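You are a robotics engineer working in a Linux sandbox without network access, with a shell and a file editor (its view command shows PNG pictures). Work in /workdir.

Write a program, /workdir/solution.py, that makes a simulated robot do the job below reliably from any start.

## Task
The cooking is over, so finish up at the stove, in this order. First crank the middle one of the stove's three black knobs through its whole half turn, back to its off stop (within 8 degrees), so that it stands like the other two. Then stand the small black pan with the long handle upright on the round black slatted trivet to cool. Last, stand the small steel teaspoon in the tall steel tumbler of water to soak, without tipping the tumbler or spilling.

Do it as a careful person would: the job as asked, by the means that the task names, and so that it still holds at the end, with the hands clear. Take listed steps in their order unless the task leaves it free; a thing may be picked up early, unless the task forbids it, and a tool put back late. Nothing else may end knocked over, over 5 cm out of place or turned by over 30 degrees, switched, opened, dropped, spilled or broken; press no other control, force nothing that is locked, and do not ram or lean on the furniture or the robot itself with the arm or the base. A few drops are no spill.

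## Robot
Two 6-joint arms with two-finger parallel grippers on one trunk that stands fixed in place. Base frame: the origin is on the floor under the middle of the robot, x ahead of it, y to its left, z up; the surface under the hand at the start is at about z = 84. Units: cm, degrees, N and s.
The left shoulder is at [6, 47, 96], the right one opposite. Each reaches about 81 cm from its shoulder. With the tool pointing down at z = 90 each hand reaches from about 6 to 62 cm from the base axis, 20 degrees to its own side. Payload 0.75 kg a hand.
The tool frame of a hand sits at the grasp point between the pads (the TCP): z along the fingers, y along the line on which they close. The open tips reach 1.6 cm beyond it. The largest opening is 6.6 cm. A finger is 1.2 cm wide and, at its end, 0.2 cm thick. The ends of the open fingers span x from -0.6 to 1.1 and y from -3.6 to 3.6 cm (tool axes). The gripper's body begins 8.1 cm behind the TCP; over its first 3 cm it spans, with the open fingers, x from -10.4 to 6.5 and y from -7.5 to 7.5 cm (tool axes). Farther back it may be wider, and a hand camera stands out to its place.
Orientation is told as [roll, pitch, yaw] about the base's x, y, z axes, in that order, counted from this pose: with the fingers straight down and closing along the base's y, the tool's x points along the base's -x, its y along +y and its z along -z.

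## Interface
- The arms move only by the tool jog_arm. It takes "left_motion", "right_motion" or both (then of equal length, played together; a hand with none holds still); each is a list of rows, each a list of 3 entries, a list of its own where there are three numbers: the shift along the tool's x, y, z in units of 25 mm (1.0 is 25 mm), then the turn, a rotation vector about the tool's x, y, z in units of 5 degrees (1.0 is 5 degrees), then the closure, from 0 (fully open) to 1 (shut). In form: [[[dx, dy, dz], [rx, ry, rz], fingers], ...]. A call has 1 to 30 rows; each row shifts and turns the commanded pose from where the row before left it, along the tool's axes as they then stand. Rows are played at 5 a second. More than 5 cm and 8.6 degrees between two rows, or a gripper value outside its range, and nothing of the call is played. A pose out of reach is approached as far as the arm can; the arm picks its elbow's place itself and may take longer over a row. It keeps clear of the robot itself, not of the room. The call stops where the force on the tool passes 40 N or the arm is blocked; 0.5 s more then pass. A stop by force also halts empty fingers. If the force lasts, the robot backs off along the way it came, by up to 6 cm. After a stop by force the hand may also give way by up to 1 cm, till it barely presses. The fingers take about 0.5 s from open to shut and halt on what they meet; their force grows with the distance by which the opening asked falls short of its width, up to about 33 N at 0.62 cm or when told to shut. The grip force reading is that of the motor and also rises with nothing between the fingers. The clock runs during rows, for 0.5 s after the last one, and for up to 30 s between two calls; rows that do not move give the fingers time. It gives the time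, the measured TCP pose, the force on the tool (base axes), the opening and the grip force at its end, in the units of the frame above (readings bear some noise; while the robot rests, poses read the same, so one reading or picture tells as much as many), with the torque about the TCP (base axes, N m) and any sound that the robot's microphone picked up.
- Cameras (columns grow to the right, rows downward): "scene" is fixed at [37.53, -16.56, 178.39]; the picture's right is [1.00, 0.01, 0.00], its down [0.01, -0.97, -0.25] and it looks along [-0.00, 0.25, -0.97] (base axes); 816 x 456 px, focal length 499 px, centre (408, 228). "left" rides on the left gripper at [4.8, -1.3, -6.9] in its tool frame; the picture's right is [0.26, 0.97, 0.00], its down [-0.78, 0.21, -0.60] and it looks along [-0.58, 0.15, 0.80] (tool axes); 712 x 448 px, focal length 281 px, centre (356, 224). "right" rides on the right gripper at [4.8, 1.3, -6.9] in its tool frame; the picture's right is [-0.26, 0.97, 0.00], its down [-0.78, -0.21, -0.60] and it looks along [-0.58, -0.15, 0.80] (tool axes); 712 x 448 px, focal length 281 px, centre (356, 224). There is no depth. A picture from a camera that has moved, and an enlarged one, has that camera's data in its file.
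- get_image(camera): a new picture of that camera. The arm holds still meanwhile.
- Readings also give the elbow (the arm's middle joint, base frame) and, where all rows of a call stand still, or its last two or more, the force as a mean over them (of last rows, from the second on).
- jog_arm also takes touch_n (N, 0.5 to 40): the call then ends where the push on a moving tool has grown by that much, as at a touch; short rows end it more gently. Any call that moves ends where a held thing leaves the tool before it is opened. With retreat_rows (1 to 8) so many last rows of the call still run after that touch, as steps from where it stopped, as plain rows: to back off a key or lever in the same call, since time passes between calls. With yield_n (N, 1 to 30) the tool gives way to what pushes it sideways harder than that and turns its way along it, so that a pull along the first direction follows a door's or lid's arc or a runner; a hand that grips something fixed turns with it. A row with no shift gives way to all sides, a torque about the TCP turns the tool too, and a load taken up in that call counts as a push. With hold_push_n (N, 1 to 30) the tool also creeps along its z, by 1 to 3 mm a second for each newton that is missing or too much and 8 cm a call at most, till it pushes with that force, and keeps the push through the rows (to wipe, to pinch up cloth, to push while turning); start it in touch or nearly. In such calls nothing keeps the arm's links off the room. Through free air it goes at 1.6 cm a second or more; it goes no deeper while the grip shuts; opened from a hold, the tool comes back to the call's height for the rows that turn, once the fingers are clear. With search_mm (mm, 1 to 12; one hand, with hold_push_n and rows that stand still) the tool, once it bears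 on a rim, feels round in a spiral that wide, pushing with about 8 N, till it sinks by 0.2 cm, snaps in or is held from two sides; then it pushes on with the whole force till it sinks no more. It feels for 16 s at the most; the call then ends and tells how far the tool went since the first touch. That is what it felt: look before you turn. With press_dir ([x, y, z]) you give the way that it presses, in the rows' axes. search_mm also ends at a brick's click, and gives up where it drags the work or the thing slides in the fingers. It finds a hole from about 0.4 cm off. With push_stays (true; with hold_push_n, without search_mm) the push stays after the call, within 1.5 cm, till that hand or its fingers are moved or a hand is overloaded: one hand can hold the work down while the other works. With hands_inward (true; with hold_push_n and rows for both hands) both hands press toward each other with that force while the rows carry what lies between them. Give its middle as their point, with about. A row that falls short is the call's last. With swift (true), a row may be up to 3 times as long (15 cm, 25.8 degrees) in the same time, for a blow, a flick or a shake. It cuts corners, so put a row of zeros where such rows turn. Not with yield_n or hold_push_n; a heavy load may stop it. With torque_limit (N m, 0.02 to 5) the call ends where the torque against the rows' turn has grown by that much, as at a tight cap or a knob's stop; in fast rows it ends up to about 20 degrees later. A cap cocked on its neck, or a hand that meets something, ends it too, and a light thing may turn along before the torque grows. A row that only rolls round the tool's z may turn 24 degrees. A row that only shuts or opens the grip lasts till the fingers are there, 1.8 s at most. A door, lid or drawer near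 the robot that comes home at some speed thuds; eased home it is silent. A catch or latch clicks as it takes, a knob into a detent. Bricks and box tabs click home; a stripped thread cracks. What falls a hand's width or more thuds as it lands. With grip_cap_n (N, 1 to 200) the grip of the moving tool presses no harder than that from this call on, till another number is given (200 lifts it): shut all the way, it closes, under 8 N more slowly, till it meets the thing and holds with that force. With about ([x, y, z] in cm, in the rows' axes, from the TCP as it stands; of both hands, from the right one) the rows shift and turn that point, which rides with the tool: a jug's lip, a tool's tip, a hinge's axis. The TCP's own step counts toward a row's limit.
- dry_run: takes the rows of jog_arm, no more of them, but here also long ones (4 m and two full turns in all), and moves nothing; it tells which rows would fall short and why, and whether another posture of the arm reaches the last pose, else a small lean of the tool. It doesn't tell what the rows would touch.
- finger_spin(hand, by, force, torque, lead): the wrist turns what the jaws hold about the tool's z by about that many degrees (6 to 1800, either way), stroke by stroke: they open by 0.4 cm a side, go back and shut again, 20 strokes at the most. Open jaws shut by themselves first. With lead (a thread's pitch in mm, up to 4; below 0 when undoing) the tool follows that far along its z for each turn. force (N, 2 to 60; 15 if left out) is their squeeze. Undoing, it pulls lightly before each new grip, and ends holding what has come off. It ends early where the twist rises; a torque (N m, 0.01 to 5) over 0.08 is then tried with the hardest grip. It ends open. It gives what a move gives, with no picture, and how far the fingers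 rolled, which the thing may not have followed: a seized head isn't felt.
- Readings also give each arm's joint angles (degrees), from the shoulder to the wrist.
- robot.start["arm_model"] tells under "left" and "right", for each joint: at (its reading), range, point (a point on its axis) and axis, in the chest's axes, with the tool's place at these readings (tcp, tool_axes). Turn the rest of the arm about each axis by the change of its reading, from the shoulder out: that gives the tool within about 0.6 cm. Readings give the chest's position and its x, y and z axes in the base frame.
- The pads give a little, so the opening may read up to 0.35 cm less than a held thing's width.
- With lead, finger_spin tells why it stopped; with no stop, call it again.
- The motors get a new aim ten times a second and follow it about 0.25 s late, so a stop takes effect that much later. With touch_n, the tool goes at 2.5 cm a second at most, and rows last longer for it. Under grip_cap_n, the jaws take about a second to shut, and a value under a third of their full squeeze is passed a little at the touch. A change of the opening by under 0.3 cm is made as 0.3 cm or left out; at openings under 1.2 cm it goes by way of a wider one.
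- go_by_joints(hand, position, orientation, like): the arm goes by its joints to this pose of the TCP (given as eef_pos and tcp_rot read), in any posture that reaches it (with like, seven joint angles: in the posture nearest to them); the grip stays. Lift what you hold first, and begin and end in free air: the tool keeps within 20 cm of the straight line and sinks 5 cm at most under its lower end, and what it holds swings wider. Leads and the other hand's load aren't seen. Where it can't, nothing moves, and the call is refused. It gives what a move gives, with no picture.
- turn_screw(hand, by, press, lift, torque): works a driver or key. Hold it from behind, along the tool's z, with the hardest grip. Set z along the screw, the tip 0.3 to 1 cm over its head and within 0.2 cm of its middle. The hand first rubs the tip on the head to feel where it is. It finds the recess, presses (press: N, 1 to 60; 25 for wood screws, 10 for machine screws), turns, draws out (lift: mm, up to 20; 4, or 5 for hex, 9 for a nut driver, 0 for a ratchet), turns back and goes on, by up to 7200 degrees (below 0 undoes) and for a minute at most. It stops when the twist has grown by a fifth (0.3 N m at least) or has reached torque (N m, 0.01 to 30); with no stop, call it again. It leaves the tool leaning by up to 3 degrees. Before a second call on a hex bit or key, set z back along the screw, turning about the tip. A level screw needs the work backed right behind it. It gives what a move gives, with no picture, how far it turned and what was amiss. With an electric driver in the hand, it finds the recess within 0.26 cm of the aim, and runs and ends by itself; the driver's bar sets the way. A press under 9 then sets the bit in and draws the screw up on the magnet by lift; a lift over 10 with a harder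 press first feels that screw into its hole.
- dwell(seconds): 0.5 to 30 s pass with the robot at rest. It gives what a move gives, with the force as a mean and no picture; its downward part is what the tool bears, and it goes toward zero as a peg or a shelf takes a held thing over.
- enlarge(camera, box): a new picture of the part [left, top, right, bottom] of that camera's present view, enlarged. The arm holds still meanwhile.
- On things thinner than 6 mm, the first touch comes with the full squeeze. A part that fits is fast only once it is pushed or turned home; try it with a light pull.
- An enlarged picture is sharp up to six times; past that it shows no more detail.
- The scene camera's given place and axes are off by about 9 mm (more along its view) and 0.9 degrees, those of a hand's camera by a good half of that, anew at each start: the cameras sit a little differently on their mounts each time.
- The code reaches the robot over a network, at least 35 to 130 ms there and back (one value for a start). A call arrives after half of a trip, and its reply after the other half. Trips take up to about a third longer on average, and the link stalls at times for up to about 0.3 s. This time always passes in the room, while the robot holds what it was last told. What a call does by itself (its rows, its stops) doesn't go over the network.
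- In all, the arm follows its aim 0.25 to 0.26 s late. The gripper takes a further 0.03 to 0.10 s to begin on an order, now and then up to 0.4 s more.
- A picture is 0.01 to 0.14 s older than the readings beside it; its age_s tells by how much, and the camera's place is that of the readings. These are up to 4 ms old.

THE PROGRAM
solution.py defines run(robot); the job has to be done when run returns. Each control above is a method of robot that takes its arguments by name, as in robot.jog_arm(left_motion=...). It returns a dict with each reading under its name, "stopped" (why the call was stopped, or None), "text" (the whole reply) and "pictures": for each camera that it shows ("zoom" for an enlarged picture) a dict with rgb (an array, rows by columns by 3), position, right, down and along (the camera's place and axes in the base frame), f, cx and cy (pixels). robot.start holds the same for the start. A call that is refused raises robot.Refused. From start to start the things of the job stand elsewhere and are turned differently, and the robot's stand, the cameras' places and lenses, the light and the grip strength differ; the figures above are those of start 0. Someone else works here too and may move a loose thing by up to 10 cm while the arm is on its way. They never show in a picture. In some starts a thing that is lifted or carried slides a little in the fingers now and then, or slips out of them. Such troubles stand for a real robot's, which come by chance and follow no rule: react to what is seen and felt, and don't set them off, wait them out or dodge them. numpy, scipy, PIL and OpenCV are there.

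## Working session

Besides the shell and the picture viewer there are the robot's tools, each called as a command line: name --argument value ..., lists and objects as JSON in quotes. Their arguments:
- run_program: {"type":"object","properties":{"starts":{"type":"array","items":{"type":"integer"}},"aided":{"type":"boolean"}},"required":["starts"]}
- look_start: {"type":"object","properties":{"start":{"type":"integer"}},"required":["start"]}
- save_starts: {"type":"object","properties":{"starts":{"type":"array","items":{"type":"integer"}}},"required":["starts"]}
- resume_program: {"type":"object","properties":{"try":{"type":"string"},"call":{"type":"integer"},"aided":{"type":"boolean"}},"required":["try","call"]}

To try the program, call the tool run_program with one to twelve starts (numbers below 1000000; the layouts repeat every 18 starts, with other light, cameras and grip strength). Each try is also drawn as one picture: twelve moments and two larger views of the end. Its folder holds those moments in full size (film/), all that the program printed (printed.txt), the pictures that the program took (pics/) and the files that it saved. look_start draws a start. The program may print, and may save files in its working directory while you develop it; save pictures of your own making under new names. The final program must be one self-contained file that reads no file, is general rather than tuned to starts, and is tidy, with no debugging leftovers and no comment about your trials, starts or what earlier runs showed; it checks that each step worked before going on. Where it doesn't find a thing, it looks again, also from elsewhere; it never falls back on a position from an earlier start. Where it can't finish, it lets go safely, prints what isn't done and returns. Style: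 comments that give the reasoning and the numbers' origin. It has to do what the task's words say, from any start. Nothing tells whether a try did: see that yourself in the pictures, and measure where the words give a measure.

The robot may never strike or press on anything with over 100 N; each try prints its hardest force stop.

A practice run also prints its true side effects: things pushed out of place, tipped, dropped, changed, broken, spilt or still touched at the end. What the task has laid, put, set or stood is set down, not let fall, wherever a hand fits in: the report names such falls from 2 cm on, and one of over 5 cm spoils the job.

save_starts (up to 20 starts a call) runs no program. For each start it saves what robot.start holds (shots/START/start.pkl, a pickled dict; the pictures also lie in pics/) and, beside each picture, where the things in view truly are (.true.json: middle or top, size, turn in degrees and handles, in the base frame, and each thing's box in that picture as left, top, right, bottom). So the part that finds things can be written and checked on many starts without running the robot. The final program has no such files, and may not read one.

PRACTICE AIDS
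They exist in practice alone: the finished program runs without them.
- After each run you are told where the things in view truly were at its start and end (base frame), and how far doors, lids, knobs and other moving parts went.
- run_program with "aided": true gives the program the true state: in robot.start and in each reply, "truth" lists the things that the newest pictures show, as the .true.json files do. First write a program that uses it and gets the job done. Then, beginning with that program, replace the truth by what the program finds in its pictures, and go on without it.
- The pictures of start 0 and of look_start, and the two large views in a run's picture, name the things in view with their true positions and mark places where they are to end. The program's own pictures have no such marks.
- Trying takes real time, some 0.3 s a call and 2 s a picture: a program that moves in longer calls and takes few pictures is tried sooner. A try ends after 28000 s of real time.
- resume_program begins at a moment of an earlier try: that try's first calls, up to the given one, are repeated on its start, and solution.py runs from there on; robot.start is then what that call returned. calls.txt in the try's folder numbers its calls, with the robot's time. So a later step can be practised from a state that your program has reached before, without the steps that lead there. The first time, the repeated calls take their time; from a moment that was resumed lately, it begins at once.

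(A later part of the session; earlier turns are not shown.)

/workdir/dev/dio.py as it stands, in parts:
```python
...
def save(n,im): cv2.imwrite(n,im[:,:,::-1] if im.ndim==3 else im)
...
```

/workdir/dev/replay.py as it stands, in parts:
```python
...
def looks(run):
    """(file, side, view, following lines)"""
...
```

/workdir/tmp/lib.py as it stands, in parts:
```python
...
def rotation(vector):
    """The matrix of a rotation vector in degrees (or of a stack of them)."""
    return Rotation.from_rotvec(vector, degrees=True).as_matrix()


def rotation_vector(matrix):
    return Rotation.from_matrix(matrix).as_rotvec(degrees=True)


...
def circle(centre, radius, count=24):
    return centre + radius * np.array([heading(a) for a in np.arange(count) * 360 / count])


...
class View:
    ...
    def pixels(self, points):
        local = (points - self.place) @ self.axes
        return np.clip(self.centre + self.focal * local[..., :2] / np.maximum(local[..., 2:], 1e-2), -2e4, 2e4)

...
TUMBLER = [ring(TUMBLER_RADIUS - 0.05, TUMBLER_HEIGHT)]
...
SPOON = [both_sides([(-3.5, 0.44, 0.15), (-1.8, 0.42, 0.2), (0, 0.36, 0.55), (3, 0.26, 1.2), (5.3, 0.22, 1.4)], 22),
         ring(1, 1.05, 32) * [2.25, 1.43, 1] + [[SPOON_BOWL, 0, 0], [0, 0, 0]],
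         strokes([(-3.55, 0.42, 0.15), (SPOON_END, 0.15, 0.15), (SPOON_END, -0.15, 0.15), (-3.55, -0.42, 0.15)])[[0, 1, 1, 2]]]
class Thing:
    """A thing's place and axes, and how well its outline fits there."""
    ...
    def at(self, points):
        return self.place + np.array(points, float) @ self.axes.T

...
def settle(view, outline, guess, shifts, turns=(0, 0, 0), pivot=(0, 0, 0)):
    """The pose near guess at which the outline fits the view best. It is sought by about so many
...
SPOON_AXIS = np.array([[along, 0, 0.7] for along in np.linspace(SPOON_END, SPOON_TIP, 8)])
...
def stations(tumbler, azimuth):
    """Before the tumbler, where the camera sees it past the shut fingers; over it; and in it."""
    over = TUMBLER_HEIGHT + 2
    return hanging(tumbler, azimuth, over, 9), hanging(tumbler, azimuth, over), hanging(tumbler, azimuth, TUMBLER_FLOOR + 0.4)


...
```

View /workdir/runs/022_start4/film.png

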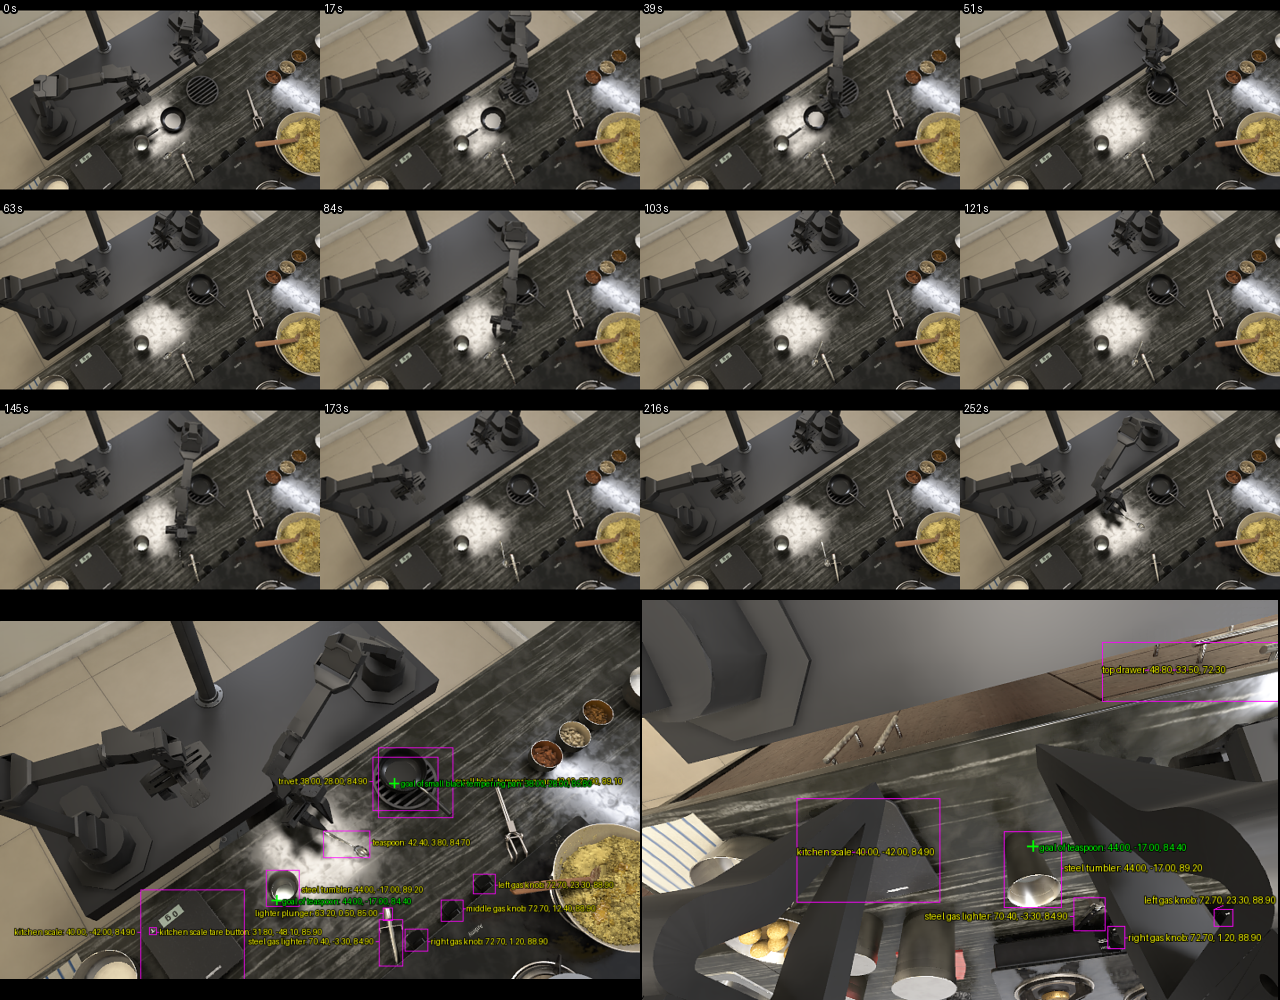

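```bash
cd /workdir && for s in 2 14; do echo == $s; grep -v " move \| look \|^find\|swing\|^handle" runs/022_start$s/log.txt | cut -c1-250; done
```

```text
== 2
survey ((pan ([43.47 9.21 84.00] -89.50)) (trivet ([39.40 33.25 84.00] 0.00)) (tumbler ([45.39 -11.58 84.00] 0.00)) (spoon ([56.37 3.44 84.00] -90.22)))
pan plan 0 left (-1 0)
left fingers [-1.11 0.30 0.94 0.16 -0.29 -0.32] 1.00 0.24
see pan 0.78 [-0.09 0.02 0.00] False T:pan [42.0, 3.2, 87.3] yaw -90.0 tilt 0 z [84.0, 90.7]
see pan 0.70 [0.08 0.01 0.00] False T:pan [42.0, 3.2, 87.3] yaw -90.0 tilt 0 z [84.0, 90.7]
gripped 0.66 0.57 [-0.22 -0.27 0.00] -91.66 T:pan [41.8, 5.3, 87.3] yaw -91.0 tilt 0 z [84.0, 90.7] T:tumbler [44.0, -12.0, 89.2] yaw -90.0 tilt 0 z [84.0, 94.4]
held pan 38.00 0.60 [43.37 11.49 84.55] [0.00 2.95 2.24] tilt 3.28 -89.70 gap 0.63 T:pan [41.9, 5.3, 87.4] yaw -90.0 tilt 4 z [83.2, 91.6]
held pan 40.50 0.61 [42.95 11.27 87.07] [-0.00 2.97 2.23] tilt 0.46 -91.82 gap 0.61 T:pan [41.4, 5.3, 90.2] yaw -92.0 tilt 1 z [86.7, 93.8]
held pan 43.80 0.60 [41.16 18.47 87.35] [0.00 3.01 2.24] tilt 0.21 -81.23 gap 0.61 T:pan [40.6, 12.6, 90.5] yaw -82.0 tilt 1 z [87.0, 94.1]
held pan 47.10 0.59 [39.63 25.68 87.32] [-0.00 3.05 2.23] tilt 0.26 -51.49 gap 0.61 T:pan [41.7, 21.1, 90.8] yaw -51.0 tilt 0 z [87.4, 94.2]
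held pan 50.40 0.54 [37.33 33.19 87.29] [-0.00 3.10 2.21] tilt 0.33 0.22 gap 0.63 T:pan [41.9, 33.0, 91.0] yaw 1.0 tilt 0 z [87.6, 94.4]
trivet at hover ([-0.02 -0.06 0.00] 0.72)
set down [-0.10 0.07 -0.28] T:pan [41.7, 33.1, 89.2] yaw 1.0 tilt 1 z [85.8, 92.7]
opened T:pan [41.8, 33.0, 89.1] yaw 1.0 tilt 0 z [85.8, 92.5] T:trivet [38.0, 33.0, 84.9] yaw -90.0 tilt 0 z [84.0, 85.8]
survey ((pan ([37.57 33.04 85.80] 1.00)) (trivet ([39.40 33.18 84.00] 0.00)) (tumbler ([45.35 -11.58 84.00] 0.00)) (spoon ([56.34 3.44 84.00] -89.98)))
soak plan [56.37 3.44 84.00] -90.23 2 right 0
lay plan 0.67 0.04 left (0 30 10 0 20) [40.46 8.12 84.00] 20.00 1.60
see spoon 0.73 [-0.01 -0.11 0.00] -90.07 T:spoon [55.0, 0.0, 84.7] yaw -90.0 tilt 0 z [84.0, 85.4]
see spoon 0.71 [-0.04 0.04 0.00] -89.97 T:spoon [55.0, 0.0, 84.7] yaw -90.0 tilt 0 z [84.0, 85.4]
spoon gripped 0.15 [0.29 -0.02 0.06] T:spoon [56.0, 0.0, 85.1] yaw -80.0 tilt 76 z [83.1, 87.1]
TROUBLE the fingers did not get the spoon's handle
right fingers [-0.20 0.38 -0.09 0.28 -0.38 0.07] 1.00 0.21
soak plan [56.52 3.04 84.00] -91.49 2 right 0
lay plan 0.84 0.30 left (3.30 40 10 0 20) [40.46 8.12 84.00] 20.00 1.60
see spoon 0.53 [-0.46 -0.06 0.00] -85.86 T:spoon [55.1, -0.3, 84.7] yaw -89.0 tilt 18 z [83.6, 85.9]
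see spoon 0.57 [0.28 0.63 0.00] -89.45 T:spoon [55.1, -0.3, 84.7] yaw -89.0 tilt 18 z [83.6, 85.9]
spoon gripped 0.19 [0.01 -0.18 0.06] T:spoon [54.8, -0.4, 85.0] yaw -79.0 tilt 79 z [83.0, 87.1]
lifted 0.19 T:spoon [54.5, -0.1, 86.4] yaw -79.0 tilt 79 z [84.4, 88.4]
carried 0.19 T:spoon [42.5, 8.6, 87.0] yaw 12.0 tilt 80 z [84.9, 89.1]
laid 0.19 T:spoon [42.5, 8.6, 85.1] yaw 11.0 tilt 79 z [83.0, 87.2]
left T:spoon [42.7, 8.5, 84.7] yaw -5.0 tilt 5 z [83.9, 85.5]
soak plan [40.91 8.95 84.00] -5.10 2 right 0
lay plan 0.05 0.00 left (5 20 0 0 0) [40.46 8.12 84.00] 20.00 1.60
see spoon 0.61 [0.03 -0.04 0.00] -4.71 T:spoon [42.7, 8.5, 84.7] yaw -5.0 tilt 5 z [83.9, 85.5]
see spoon 0.70 [-0.01 0.11 0.00] -5.70 T:spoon [42.7, 8.5, 84.7] yaw -5.0 tilt 5 z [83.9, 85.5]
spoon gripped 0.48 [0.02 -0.16 0.19] T:spoon [42.8, 8.3, 84.7] yaw -7.0 tilt 10 z [83.8, 85.7]
lifted 0.48 T:spoon [42.8, 8.4, 85.8] yaw -7.0 tilt 10 z [84.8, 86.9]
carried 0.48 T:spoon [42.2, 8.8, 86.3] yaw 19.0 tilt 9 z [85.3, 87.2]
laid 0.49 T:spoon [42.2, 9.0, 84.7] yaw 18.0 tilt 9 z [83.8, 85.7]
left T:spoon [42.1, 9.0, 84.7] yaw 18.0 tilt 5 z [83.9, 85.5]
soak plan [40.52 8.24 84.00] 17.55 0.00 right 0
see spoon 0.66 [-0.17 -0.06 0.00] 17.80 T:spoon [42.1, 9.0, 84.7] yaw 18.0 tilt 5 z [83.9, 85.5]
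see spoon 0.80 [0.36 0.17 0.00] 18.23 T:spoon [42.1, 9.0, 84.7] yaw 18.0 tilt 5 z [83.9, 85.5]
spoon gripped 0.70 [-0.00 0.24 0.06] T:spoon [42.1, 9.1, 84.7] yaw 17.0 tilt 5 z [83.9, 85.5]
DATA grip T:spoon [42.1, 9.1, 84.7] yaw 17.0 tilt 5 z [83.9, 85.5]
DATA lifted 0.70 [41.61 8.98 89.80] T:spoon [40.0, 8.6, 89.7] yaw 18.0 tilt 5 z [88.8, 90.5]
see tumbler 0.77 [-0.34 0.11 0.00]
DATA station 0 0.68 [-8.47 0.39 18.58] T:spoon [35.3, -11.9, 103.8] yaw 8.0 tilt 92 z [96.8, 110.8] T:tumbler [44.0, -12.0, 89.2] yaw -90.0 tilt 0 z [84.0, 94.4]
DATA station 1 0.68 [0.02 0.35 19.71] T:spoon [43.7, -12.0, 104.8] yaw 23.0 tilt 92 z [97.8, 111.8] T:tumbler [44.0, -12.0, 89.2] yaw -90.0 tilt 0 z [84.0, 94.4]
DATA station 2 0.68 [0.02 -0.23 8.21] T:spoon [43.8, -12.3, 93.2] yaw 21.0 tilt 93 z [86.2, 100.2] T:tumbler [44.0, -12.0, 89.2] yaw -90.0 tilt 0 z [84.0, 94.4]
DATA end T:spoon [46.0, -12.4, 91.1] yaw 174.0 tilt 75 z [84.2, 98.0] T:tumbler [44.0, -12.0, 89.2] yaw -90.0 tilt 0 z [84.0, 94.4]
== 14
survey ((pan ([45.28 9.30 84.00] -90.50)) (trivet ([41.50 33.58 84.00] 0.00)) (tumbler ([46.95 -11.82 84.00] 0.00)) (spoon ([58.26 3.29 84.00] -90.54)))
pan plan 0 left (-1 0)
left fingers [-0.82 -0.15 -0.71 0.08 0.30 -0.57] 1.00 0.19
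see pan 0.71 [0.05 0.07 0.00] False T:pan [47.0, 3.3, 87.3] yaw -90.0 tilt 0 z [84.0, 90.7]
see pan 0.74 [-0.05 -0.11 0.00] False T:pan [47.0, 3.3, 87.3] yaw -90.0 tilt 0 z [84.0, 90.7]
gripped 0.53 0.74 [0.03 -0.19 0.00] -90.17 T:pan [46.9, 5.1, 87.3] yaw -91.0 tilt 0 z [84.0, 90.7] T:tumbler [49.0, -12.0, 89.2] yaw -90.0 tilt 0 z [84.0, 94.4]
held pan 37.00 0.75 [45.24 11.12 84.96] [-0.00 0.08 0.22] tilt 0.58 -90.18 gap 0.53 T:pan [46.8, 5.2, 88.2] yaw -91.0 tilt 1 z [84.7, 91.7]
held pan 39.60 0.75 [45.31 11.23 87.01] [-0.00 0.09 0.27] tilt 0.45 -89.71 gap 0.53 T:pan [46.9, 5.3, 90.3] yaw -90.0 tilt 0 z [86.9, 93.8]
held pan 43.00 0.71 [43.69 19.02 87.32] [-0.00 0.15 0.52] tilt 0.90 -77.96 gap 0.53 T:pan [46.1, 13.1, 90.7] yaw -79.0 tilt 1 z [87.3, 94.2]
held pan 46.40 0.65 [41.21 26.76 87.22] [-0.00 0.14 0.56] tilt 0.19 -46.36 gap 0.53 T:pan [46.7, 22.1, 90.5] yaw -47.0 tilt 0 z [87.0, 93.9]
held pan 49.60 0.46 [39.59 33.52 87.14] [-0.00 0.16 0.66] tilt 1.50 0.06 gap 0.53 T:pan [46.7, 33.1, 90.2] yaw 0.0 tilt 2 z [86.5, 93.9]
trivet at hover ([0.10 -0.03 0.00] 0.63)
set down [0.08 -0.08 0.11] T:pan [46.8, 33.2, 89.2] yaw 0.0 tilt 0 z [85.8, 92.6]
opened T:pan [46.8, 33.2, 89.1] yaw 0.0 tilt 0 z [85.8, 92.5] T:trivet [43.0, 33.0, 84.9] yaw -90.0 tilt 0 z [84.0, 85.8]
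survey ((pan ([39.64 33.71 85.80] -1.00)) (trivet ([41.59 33.58 84.00] 0.00)) (tumbler ([46.95 -11.79 84.00] 0.00)) (spoon ([58.25 3.29 84.00] -90.51)))
soak plan [58.25 3.29 84.00] -90.51 2 right 0
lay plan 1.68 0.27 left (-1 40 0 0 40) [42.27 5.21 84.00] 20.00 1.60
see spoon 0.79 [-0.01 -0.10 0.00] -91.02 T:spoon [60.0, 0.0, 84.7] yaw -90.0 tilt 0 z [84.0, 85.4]
see spoon 0.72 [0.03 0.03 0.00] -90.61 T:spoon [60.0, 0.0, 84.7] yaw -90.0 tilt 0 z [84.0, 85.4]
spoon gripped 0.17 [0.15 0.10 0.21] T:spoon [63.0, 0.8, 85.1] yaw -57.0 tilt 85 z [83.0, 87.2]
lifted 0.17 T:spoon [62.8, 1.0, 86.3] yaw -57.0 tilt 86 z [84.3, 88.4]
carried 0.17 T:spoon [46.2, 5.8, 85.1] yaw 13.0 tilt 83 z [83.2, 87.1]
laid 0.17 T:spoon [46.4, 5.6, 85.0] yaw 12.0 tilt 81 z [83.0, 87.1]
left T:spoon [46.7, 4.3, 84.7] yaw 9.0 tilt 18 z [83.6, 85.9]
soak plan [41.69 4.15 84.00] 7.02 0.00 right 0
right fingers [-0.38 0.20 -0.74 -0.34 0.03 0.52] 1.00 0.07
see spoon 0.72 [0.16 -0.01 0.00] 6.60 T:spoon [46.7, 4.3, 84.7] yaw 9.0 tilt 18 z [83.6, 85.9]
see spoon 0.71 [0.05 0.03 0.00] 6.96 T:spoon [46.7, 4.3, 84.7] yaw 9.0 tilt 18 z [83.6, 85.9]
spoon gripped 0.63 [0.11 0.23 0.16] T:spoon [46.7, 4.4, 84.7] yaw 9.0 tilt 18 z [83.6, 85.9]
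DATA grip T:spoon [46.7, 4.4, 84.7] yaw 9.0 tilt 18 z [83.6, 85.9]
DATA lifted 0.63 [43.12 4.59 89.45] T:spoon [44.6, 4.3, 89.3] yaw 10.0 tilt 18 z [88.1, 90.5]
see tumbler 0.62 [-0.03 0.13 0.00]
DATA station 0 0.63 [-9.09 0.44 19.65] T:spoon [40.0, -12.0, 104.1] yaw -67.0 tilt 92 z [97.1, 111.2] T:tumbler [49.0, -12.0, 89.2] yaw -90.0 tilt 0 z [84.0, 94.4]
DATA station 1 0.63 [0.25 -0.36 19.63] T:spoon [49.2, -12.8, 104.1] yaw -54.0 tilt 92 z [97.1, 111.1] T:tumbler [49.0, -12.0, 89.2] yaw -90.0 tilt 0 z [84.0, 94.4]
DATA station 2 0.63 [-0.08 -0.76 7.49] T:spoon [48.9, -12.9, 92.1] yaw -78.0 tilt 91 z [85.0, 99.1] T:tumbler [49.0, -12.0, 89.2] yaw -90.0 tilt 0 z [84.0, 94.4]
DATA end T:spoon [50.9, -12.9, 91.1] yaw -173.0 tilt 76 z [84.0, 98.1] T:tumbler [49.0, -12.0, 89.2] yaw -90.0 tilt 0 z [84.0, 94.4]
```

```bash
cd /workdir
ls runs/022_start2/pics/*.png | tail -16; cat dev/mont.py
```

```text
runs/022_start2/pics/172_zoom.png
runs/022_start2/pics/173_zoom.png
runs/022_start2/pics/174_zoom.png
runs/022_start2/pics/178_right.png
runs/022_start2/pics/181_right.png
runs/022_start2/pics/188_right.png
runs/022_start2/pics/191_right.png
runs/022_start2/pics/196_left.png
runs/022_start2/pics/199_right.png
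runs/022_start2/pics/200_left.png
runs/022_start2/pics/202_right.png
runs/022_start2/pics/203_left.png
runs/022_start2/pics/205_right.png
runs/022_start2/pics/206_left.png
runs/022_start2/pics/211_right.png
runs/022_start2/pics/212_left.png
import sys,cv2,numpy as np,glob,os
# mont.py out cols scale files...
out,cols,sc=sys.argv[1],int(sys.argv[2]),float(sys.argv[3]); ims=[]
for f in sys.argv[4:]:
    im=cv2.imread(f); im=cv2.resize(im,None,fx=sc,fy=sc,interpolation=cv2.INTER_AREA); cv2.putText(im,f.split('/')[1][:12]+' '+os.path.basename(f)[:-4] if '/' in f else f,(3,13),0,0.45,(0,255,255),1); ims.append(im)
H=max(i.shape[0] for i in ims);W=max(i.shape[1] for i in ims); rows=(len(ims)+cols-1)//cols
M=np.zeros((rows*H,cols*W,3),np.uint8)
for k,i in enumerate(ims): M[k//cols*H:k//cols*H+i.shape[0],k%cols*W:k%cols*W+i.shape[1]]=i
cv2.imwrite(out,M)
```

```bash
cd /workdir && P=runs/022_start2/pics; python dev/mont.py tmp/m.png 3 0.75 $P/181_right.png $P/188_right.png $P/191_right.png $P/199_right.png $P/202_right.png $P/205_right.png $P/200_left.png $P/203_left.png $P/206_left.png $P/211_right.png $P/212_left.png
```

```text
(no output)
```

View /workdir/tmp/m.png

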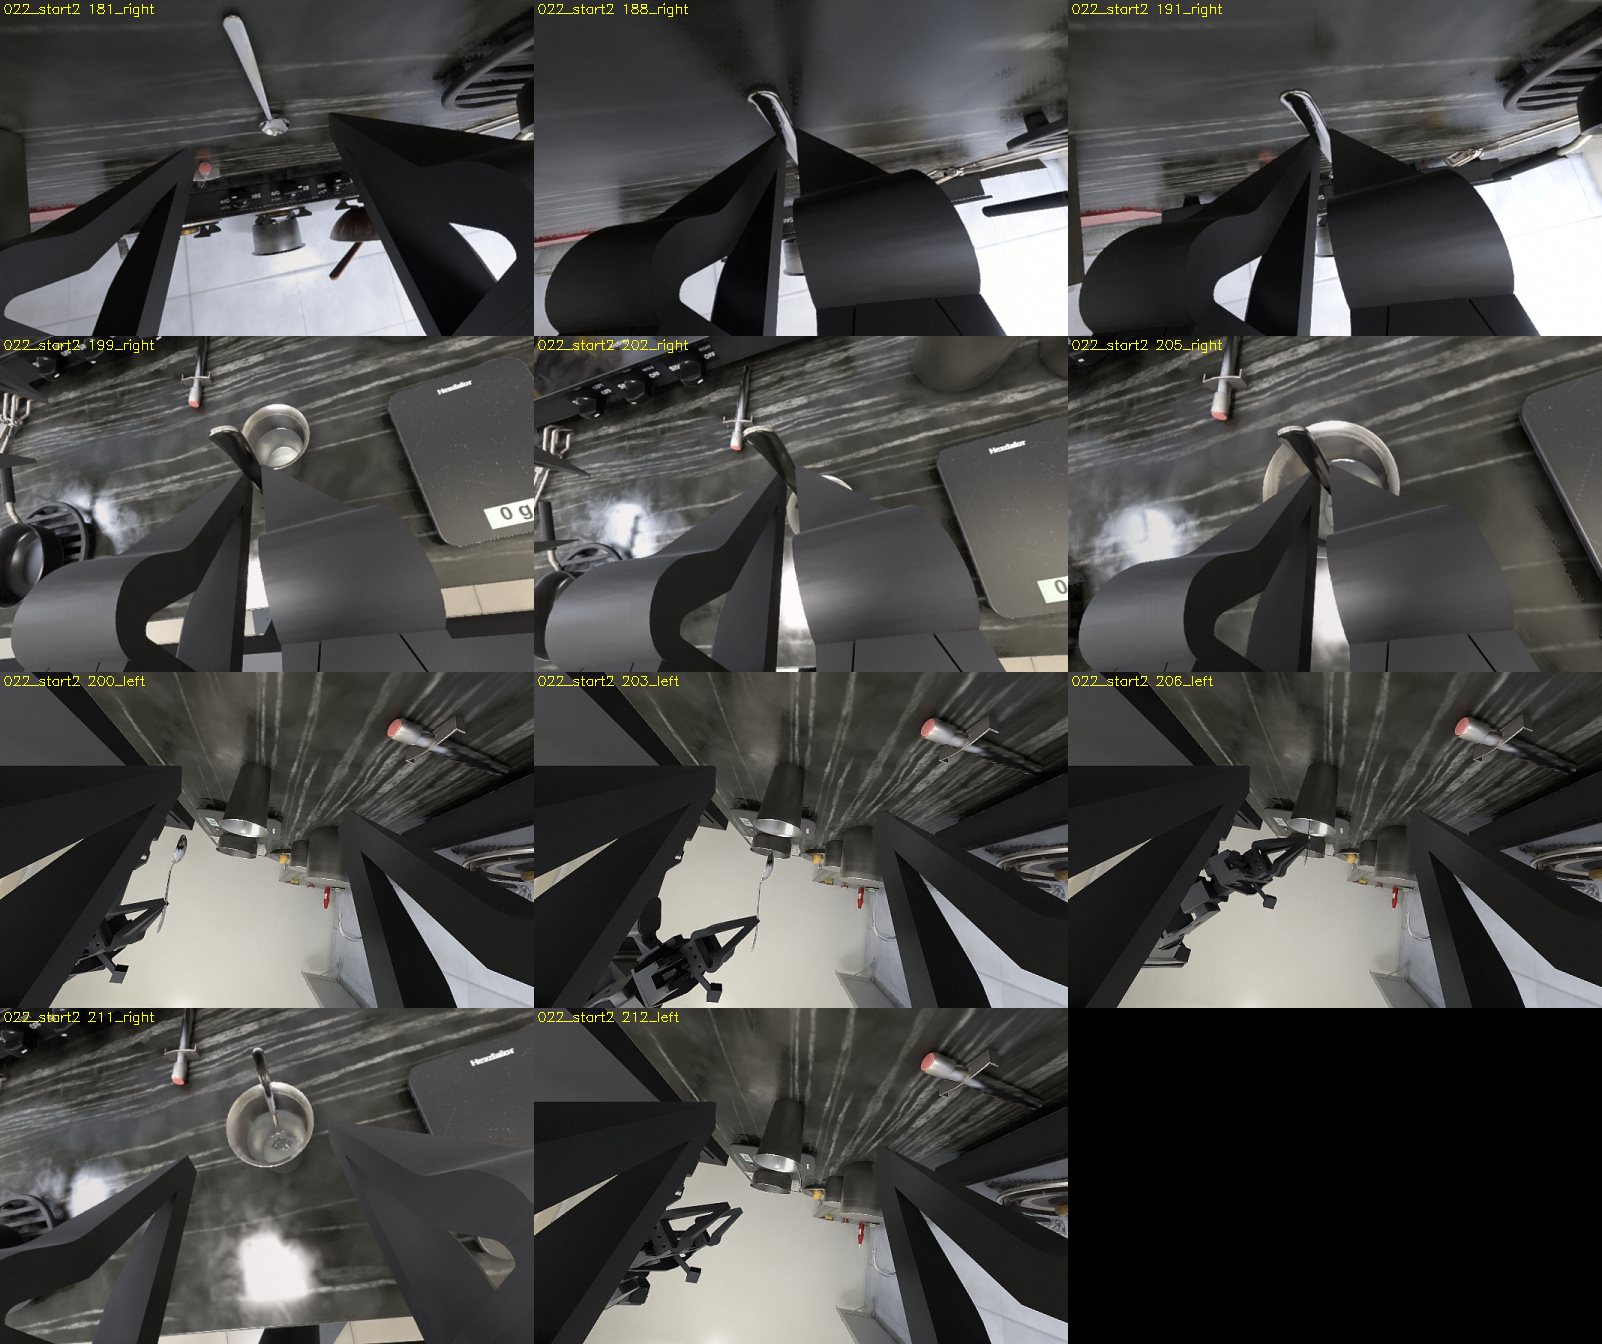

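```bash
cd /workdir && tail -32 runs/022_start2/log.txt | cut -c1-230; cat tmp/hp.py
```

```text
right  move [37.56 7.29 90.75] miss [-0.04 -0.02 -0.02] [0.13 0.04 0.08] sag [0.03 -0.06 -0.13 0.03 -0.01 0.01] F (-4.20 -14.90 -4.40)
right look 230.10 fix ([0.02 0.08 0.08] [-0.05 0.06 -0.37]) shift [1.51 -0.29 -0.31] tilt [-0.71 2.12 -0.04] roll 3.77 (160 0.22 49) gap 6.60
see spoon 0.80 [0.36 0.17 0.00] 18.23 T:spoon [42.1, 9.0, 84.7] yaw 18.0 tilt 5 z [83.9, 85.5]
right  move [39.84 8.07 87.32] miss [0.01 0.05 0.08] [0.07 -0.07 0.24] sag [0.01 -0.10 0.02 0.03 -0.13 -0.09] F (4.20 12.90 0.40)
right  move [39.84 8.07 85.12] miss [-0.00 0.25 0.47] [-0.14 -0.16 0.25] sag [0.01 -0.10 0.02 0.03 -0.13 -0.09] F (-1.80 -7.60 0.20)
right  move [39.84 8.07 85.12] miss [0.01 0.24 0.46] [-0.12 -0.37 0.19] sag [0.01 -0.10 0.02 0.03 -0.13 -0.09] F (1.90 4.10 0.60)
spoon gripped 0.70 [-0.00 0.24 0.06] T:spoon [42.1, 9.1, 84.7] yaw 17.0 tilt 5 z [83.9, 85.5]
right look 240.40 fix None shift [1.51 -0.29 -0.31] tilt [-0.71 2.12 -0.04] roll 3.77 (23 0.07 0) gap 0.70
DATA grip T:spoon [42.1, 9.1, 84.7] yaw 17.0 tilt 5 z [83.9, 85.5]
right  move [37.90 7.63 90.79] miss [-0.15 0.09 -0.22] [-0.07 0.18 -0.17] sag [-0.07 -0.23 0.06 -0.05 -0.10 -0.05] F (-0.70 -2.60 -2.90)
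right look 243.50 fix ([-0.05 -0.03 0.06] [-0.06 -0.05 0.04]) shift [1.47 -0.32 -0.24] tilt [-0.74 2.08 -0.03] roll 3.73 (160 0.26 61) gap 0.70
DATA lifted 0.70 [41.61 8.98 89.80] T:spoon [40.0, 8.6, 89.7] yaw 18.0 tilt 5 z [88.8, 90.5]
left swing 253.20 [49.35 12.41 105.00] [-0.45 0.14 0.63] None (26.60 27.30 0.00 61.00 38.30 80.50 -76.70)
left  move [49.35 12.41 102.00] miss [0.04 0.05 -0.01] [-0.08 0.34 0.15] sag [-0.02 -0.01 0.08 0.23 -0.03 -0.03] F (-6.30 3.30 -4.30)
left look 255.80 fix ([0.11 0.15 -0.74] [1.20 -0.12 -0.05]) shift [1.32 0.30 -0.56] tilt [1.25 -0.07 -0.12] roll -0.26 (160 0.52 118) gap 6.60
right  move [35.52 -11.59 107.52] miss [-0.09 0.04 -0.02] [0.21 -0.13 0.23] sag [0.00 -0.22 0.14 -0.20 -0.11 -0.10] F (1.60 5.20 1.60)
right look 258.10 fix ([0.31 0.30 -0.79] [-0.59 -0.72 -0.01]) shift [1.77 -0.02 -1.03] tilt [-0.60 1.37 -0.69] roll 2.77 (160 0.40 81) gap 0.68
see tumbler 0.77 [-0.34 0.11 0.00]
left look 255.80 fix ([0.01 -0.01 -0.00] [0.01 0.02 0.00]) shift [1.33 0.29 -0.57] tilt [1.26 -0.06 -0.13] roll -0.27 (160 0.50 111) gap 6.60
DATA station 0 0.68 [-8.47 0.39 18.58] T:spoon [35.3, -11.9, 103.8] yaw 8.0 tilt 92 z [96.8, 110.8] T:tumbler [44.0, -12.0, 89.2] yaw -90.0 tilt 0 z [84.0, 94.4]
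right  move [44.19 -11.47 107.52] miss [-0.05 -0.04 0.14] [0.13 -0.02 -0.36] sag [0.01 -0.09 0.13 -0.28 -0.12 0.24] F (-4.40 -10.80 -8.10)
right look 262.70 fix ([0.17 0.23 0.22] [-0.01 0.29 -0.02]) shift [1.94 0.21 -0.81] tilt [-0.64 1.66 -0.69] roll 2.79 (160 0.50 97) gap 0.68
left look 255.80 fix ([0.01 -0.01 -0.00] [0.01 0.02 0.00]) shift [1.34 0.28 -0.57] tilt [1.27 -0.05 -0.14] roll -0.29 (160 0.52 116) gap 6.60
DATA station 1 0.68 [0.02 0.35 19.71] T:spoon [43.7, -12.0, 104.8] yaw 23.0 tilt 92 z [97.8, 111.8] T:tumbler [44.0, -12.0, 89.2] yaw -90.0 tilt 0 z [84.0, 94.4]
right  move [44.19 -11.47 95.92] miss [0.11 0.04 0.32] [0.05 0.36 0.51] sag [0.01 -0.09 0.13 -0.28 -0.12 0.24] F (3.20 6.50 1.40)
right look 269.20 fix ([-0.13 -0.53 0.11] [0.72 -0.93 -0.46]) shift [1.81 -0.32 -0.71] tilt [-0.53 0.73 -0.61] roll 3.61 (160 0.43 93) gap 0.68
left look 255.80 fix ([0.01 -0.01 -0.00] [0.01 0.02 0.00]) shift [1.36 0.28 -0.57] tilt [1.28 -0.04 -0.15] roll -0.30 (160 0.52 113) gap 6.60
DATA station 2 0.68 [0.02 -0.23 8.21] T:spoon [43.8, -12.3, 93.2] yaw 21.0 tilt 93 z [86.2, 100.2] T:tumbler [44.0, -12.0, 89.2] yaw -90.0 tilt 0 z [84.0, 94.4]
right  move [39.59 -11.99 102.23] miss [-0.02 0.05 0.08] [-0.14 0.30 0.40] sag [-0.10 -0.16 0.22 -0.08 -0.30 -0.16] F (3.60 5.60 -0.60)
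right look 276.30 fix ([0.01 -0.21 0.35] [0.10 1.22 0.57]) shift [1.82 -0.53 -0.35] tilt [-0.23 1.95 -0.22] roll 3.33 (160 0.51 101) gap 6.58
left look 255.80 fix ([0.01 -0.01 -0.00] [0.01 0.02 0.00]) shift [1.37 0.27 -0.58] tilt [1.28 -0.03 -0.15] roll -0.31 (160 0.51 114) gap 6.60
DATA end T:spoon [46.0, -12.4, 91.1] yaw 174.0 tilt 75 z [84.2, 98.0] T:tumbler [44.0, -12.0, 89.2] yaw -90.0 tilt 0 z [84.0, 94.4]
import sys; sys.path[:0]=['dev','tmp']
from replay import *
def draw(v,outline,th,col,im):
    for part in outline:
        for p in v.pixels(th.at(part[:,0])): cv2.circle(im,(int(round(p[0])),int(round(p[1]))),1,col,-1)
if __name__=='__main__':
  ims=[]
  for r,ks in (('021_start0',(1,2,4,7)),('021_start14',(1,2,4,7))):
    L=looks('runs/'+r)
    for k in ks:
        f,h,v,ls,A=L[k]; im=(255*(v.rgb/255)**.6).astype(np.uint8)
        l=ls[0]
        if l.startswith('held'):
            n=nums(l); th=Thing(n[2:5],rotation(n[5:8])@rotation(n[8]*UP)); draw(v,PAN+PAN_HANDLE,th,(255,0,0),im)
        cv2.putText(im,f[-14:],(5,20),0,.6,(0,255,0),2); ims.append(im)
  dio.save('tmp/o.png',np.vstack([np.hstack([ims[i],ims[i+4]]) for i in range(4)]))
```

```bash
cd /workdir && cat > tmp/w1.py <<'EOF'
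import sys; sys.path[:0]=['dev','tmp']
from replay import *; from hp import draw
ims=[]
for r,tp in (('022_start2',[45.0,-11.5,84]),('022_start14',[46.9,-11.7,84])):
    L=[l for l in looks('runs/'+r) if l[1]=='left'][-4:-1]
    T=Thing(tp)
    for k,(f,h,v,ls,A) in enumerate(L[:2]):
        im=v.rgb.astype(np.uint8).copy()
        g=stations(T,0)[k]
        for d in ((0,0),(1.5,0),(0,20),(-1,-25),(1,40)):
            g2=Thing(g.at(d[0]*X),g.axes@rotation(d[1]*Y))
            s=settle(v,SPOON,g2,(1,0.5,0.6),(0,18,2))
            print(r,k,d,'%.2f'%s.fit,s.at(SPOON_AXIS[-1])-g.at(SPOON_AXIS[-1]),rotation_vector(g.axes.T@s.axes))
            if d==(0,0): s0=s
        t=settle(v,TUMBLER,T,(.5,.5,.5)); print('   tumbler',t.fit,t.place-T.place)
        c=v.pixels(g.at(3*X)).astype(int); im=cv2.resize(im,None,fx=3,fy=3,interpolation=cv2.INTER_CUBIC)
        for th,ol in ((s0,SPOON),(t,TUMBLER)):
          for part in ol:
            for p in v.pixels(th.at(part[:,0])): cv2.circle(im,(int(round(3*p[0]+1)),int(round(3*p[1]+1))),1,(255,0,0),-1)
        ims.append(im[3*c[1]-330:3*c[1]+300,3*c[0]-170:3*c[0]+170])
dio.save('tmp/o.png',np.hstack(ims))
EOF
python tmp/w1.py
```

```text
022_start2 0 (0, 0) 0.56 [ 1.2  -0.07  0.2 ] [ 0.    3.77 -2.67]
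022_start2 0 (1.5, 0) 0.57 [ 1.2  -0.07  0.2 ] [-0.    3.77 -2.7 ]
022_start2 0 (0, 20) 0.37 [ 7.44 -0.1   6.88] [-0.97 55.76 -5.49]
022_start2 0 (-1, -25) 0.58 [ 1.02 -0.72  0.01] [-1.4   0.66  6.33]
022_start2 0 (1, 40) 0.57 [1.39 0.33 0.25] [-1.65  4.77 -4.54]
   tumbler 0.8145662237839396 [ 0.54  0.68 -0.01]
022_start2 1 (0, 0) 0.45 [ 0.49 -1.89  1.03] [ 0.    2.81 -0.06]
022_start2 1 (1.5, 0) 0.44 [ 0.68 -1.14  1.1 ] [0.   3.07 1.32]
022_start2 1 (0, 20) 0.44 [ 6.   -2.29  6.84] [-0.47 46.67 -2.64]
022_start2 1 (-1, -25) 0.46 [ 0.79 -0.89  1.44] [ 1.95  4.58 -8.82]
022_start2 1 (1, 40) 0.29 [3.46 1.44 0.82] [ 0.49 25.9   1.35]
   tumbler 0.8075923733728693 [0.5  0.69 0.04]
022_start14 0 (0, 0) 0.43 [ 0.41 -1.06  0.6 ] [0.   2.06 2.59]
022_start14 0 (1.5, 0) 0.43 [ 0.4  -1.06  0.61] [-0.    2.04  2.64]
022_start14 0 (0, 20) 0.37 [ 5.57 -0.3   6.49] [-0.6  41.91 -3.38]
022_start14 0 (-1, -25) 0.44 [ 0.37 -1.13  0.58] [-0.95  1.32  4.27]
022_start14 0 (1, 40) 0.44 [ 0.75 -0.18  0.64] [-0.87  3.97 -2.39]
   tumbler 0.8074106322575751 [0.32 1.13 0.32]
022_start14 1 (0, 0) 0.41 [ 7.43 -0.17  5.25] [-0.   47.3  -1.67]
022_start14 1 (1.5, 0) 0.31 [ 2.82 -0.6   0.7 ] [ 0.   19.23 -2.05]
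022_start14 1 (0, 20) 0.44 [ 6.94 -0.47  5.72] [-1.17 47.25 -6.65]
022_start14 1 (-1, -25) 0.48 [ 0.9  -0.87  0.24] [ 0.78  2.08 -3.5 ]
022_start14 1 (1, 40) 0.42 [8.18 0.21 8.65] [-0.65 76.94 -1.8 ]
   tumbler 0.8090438253065233 [0.29 1.03 0.26]
```

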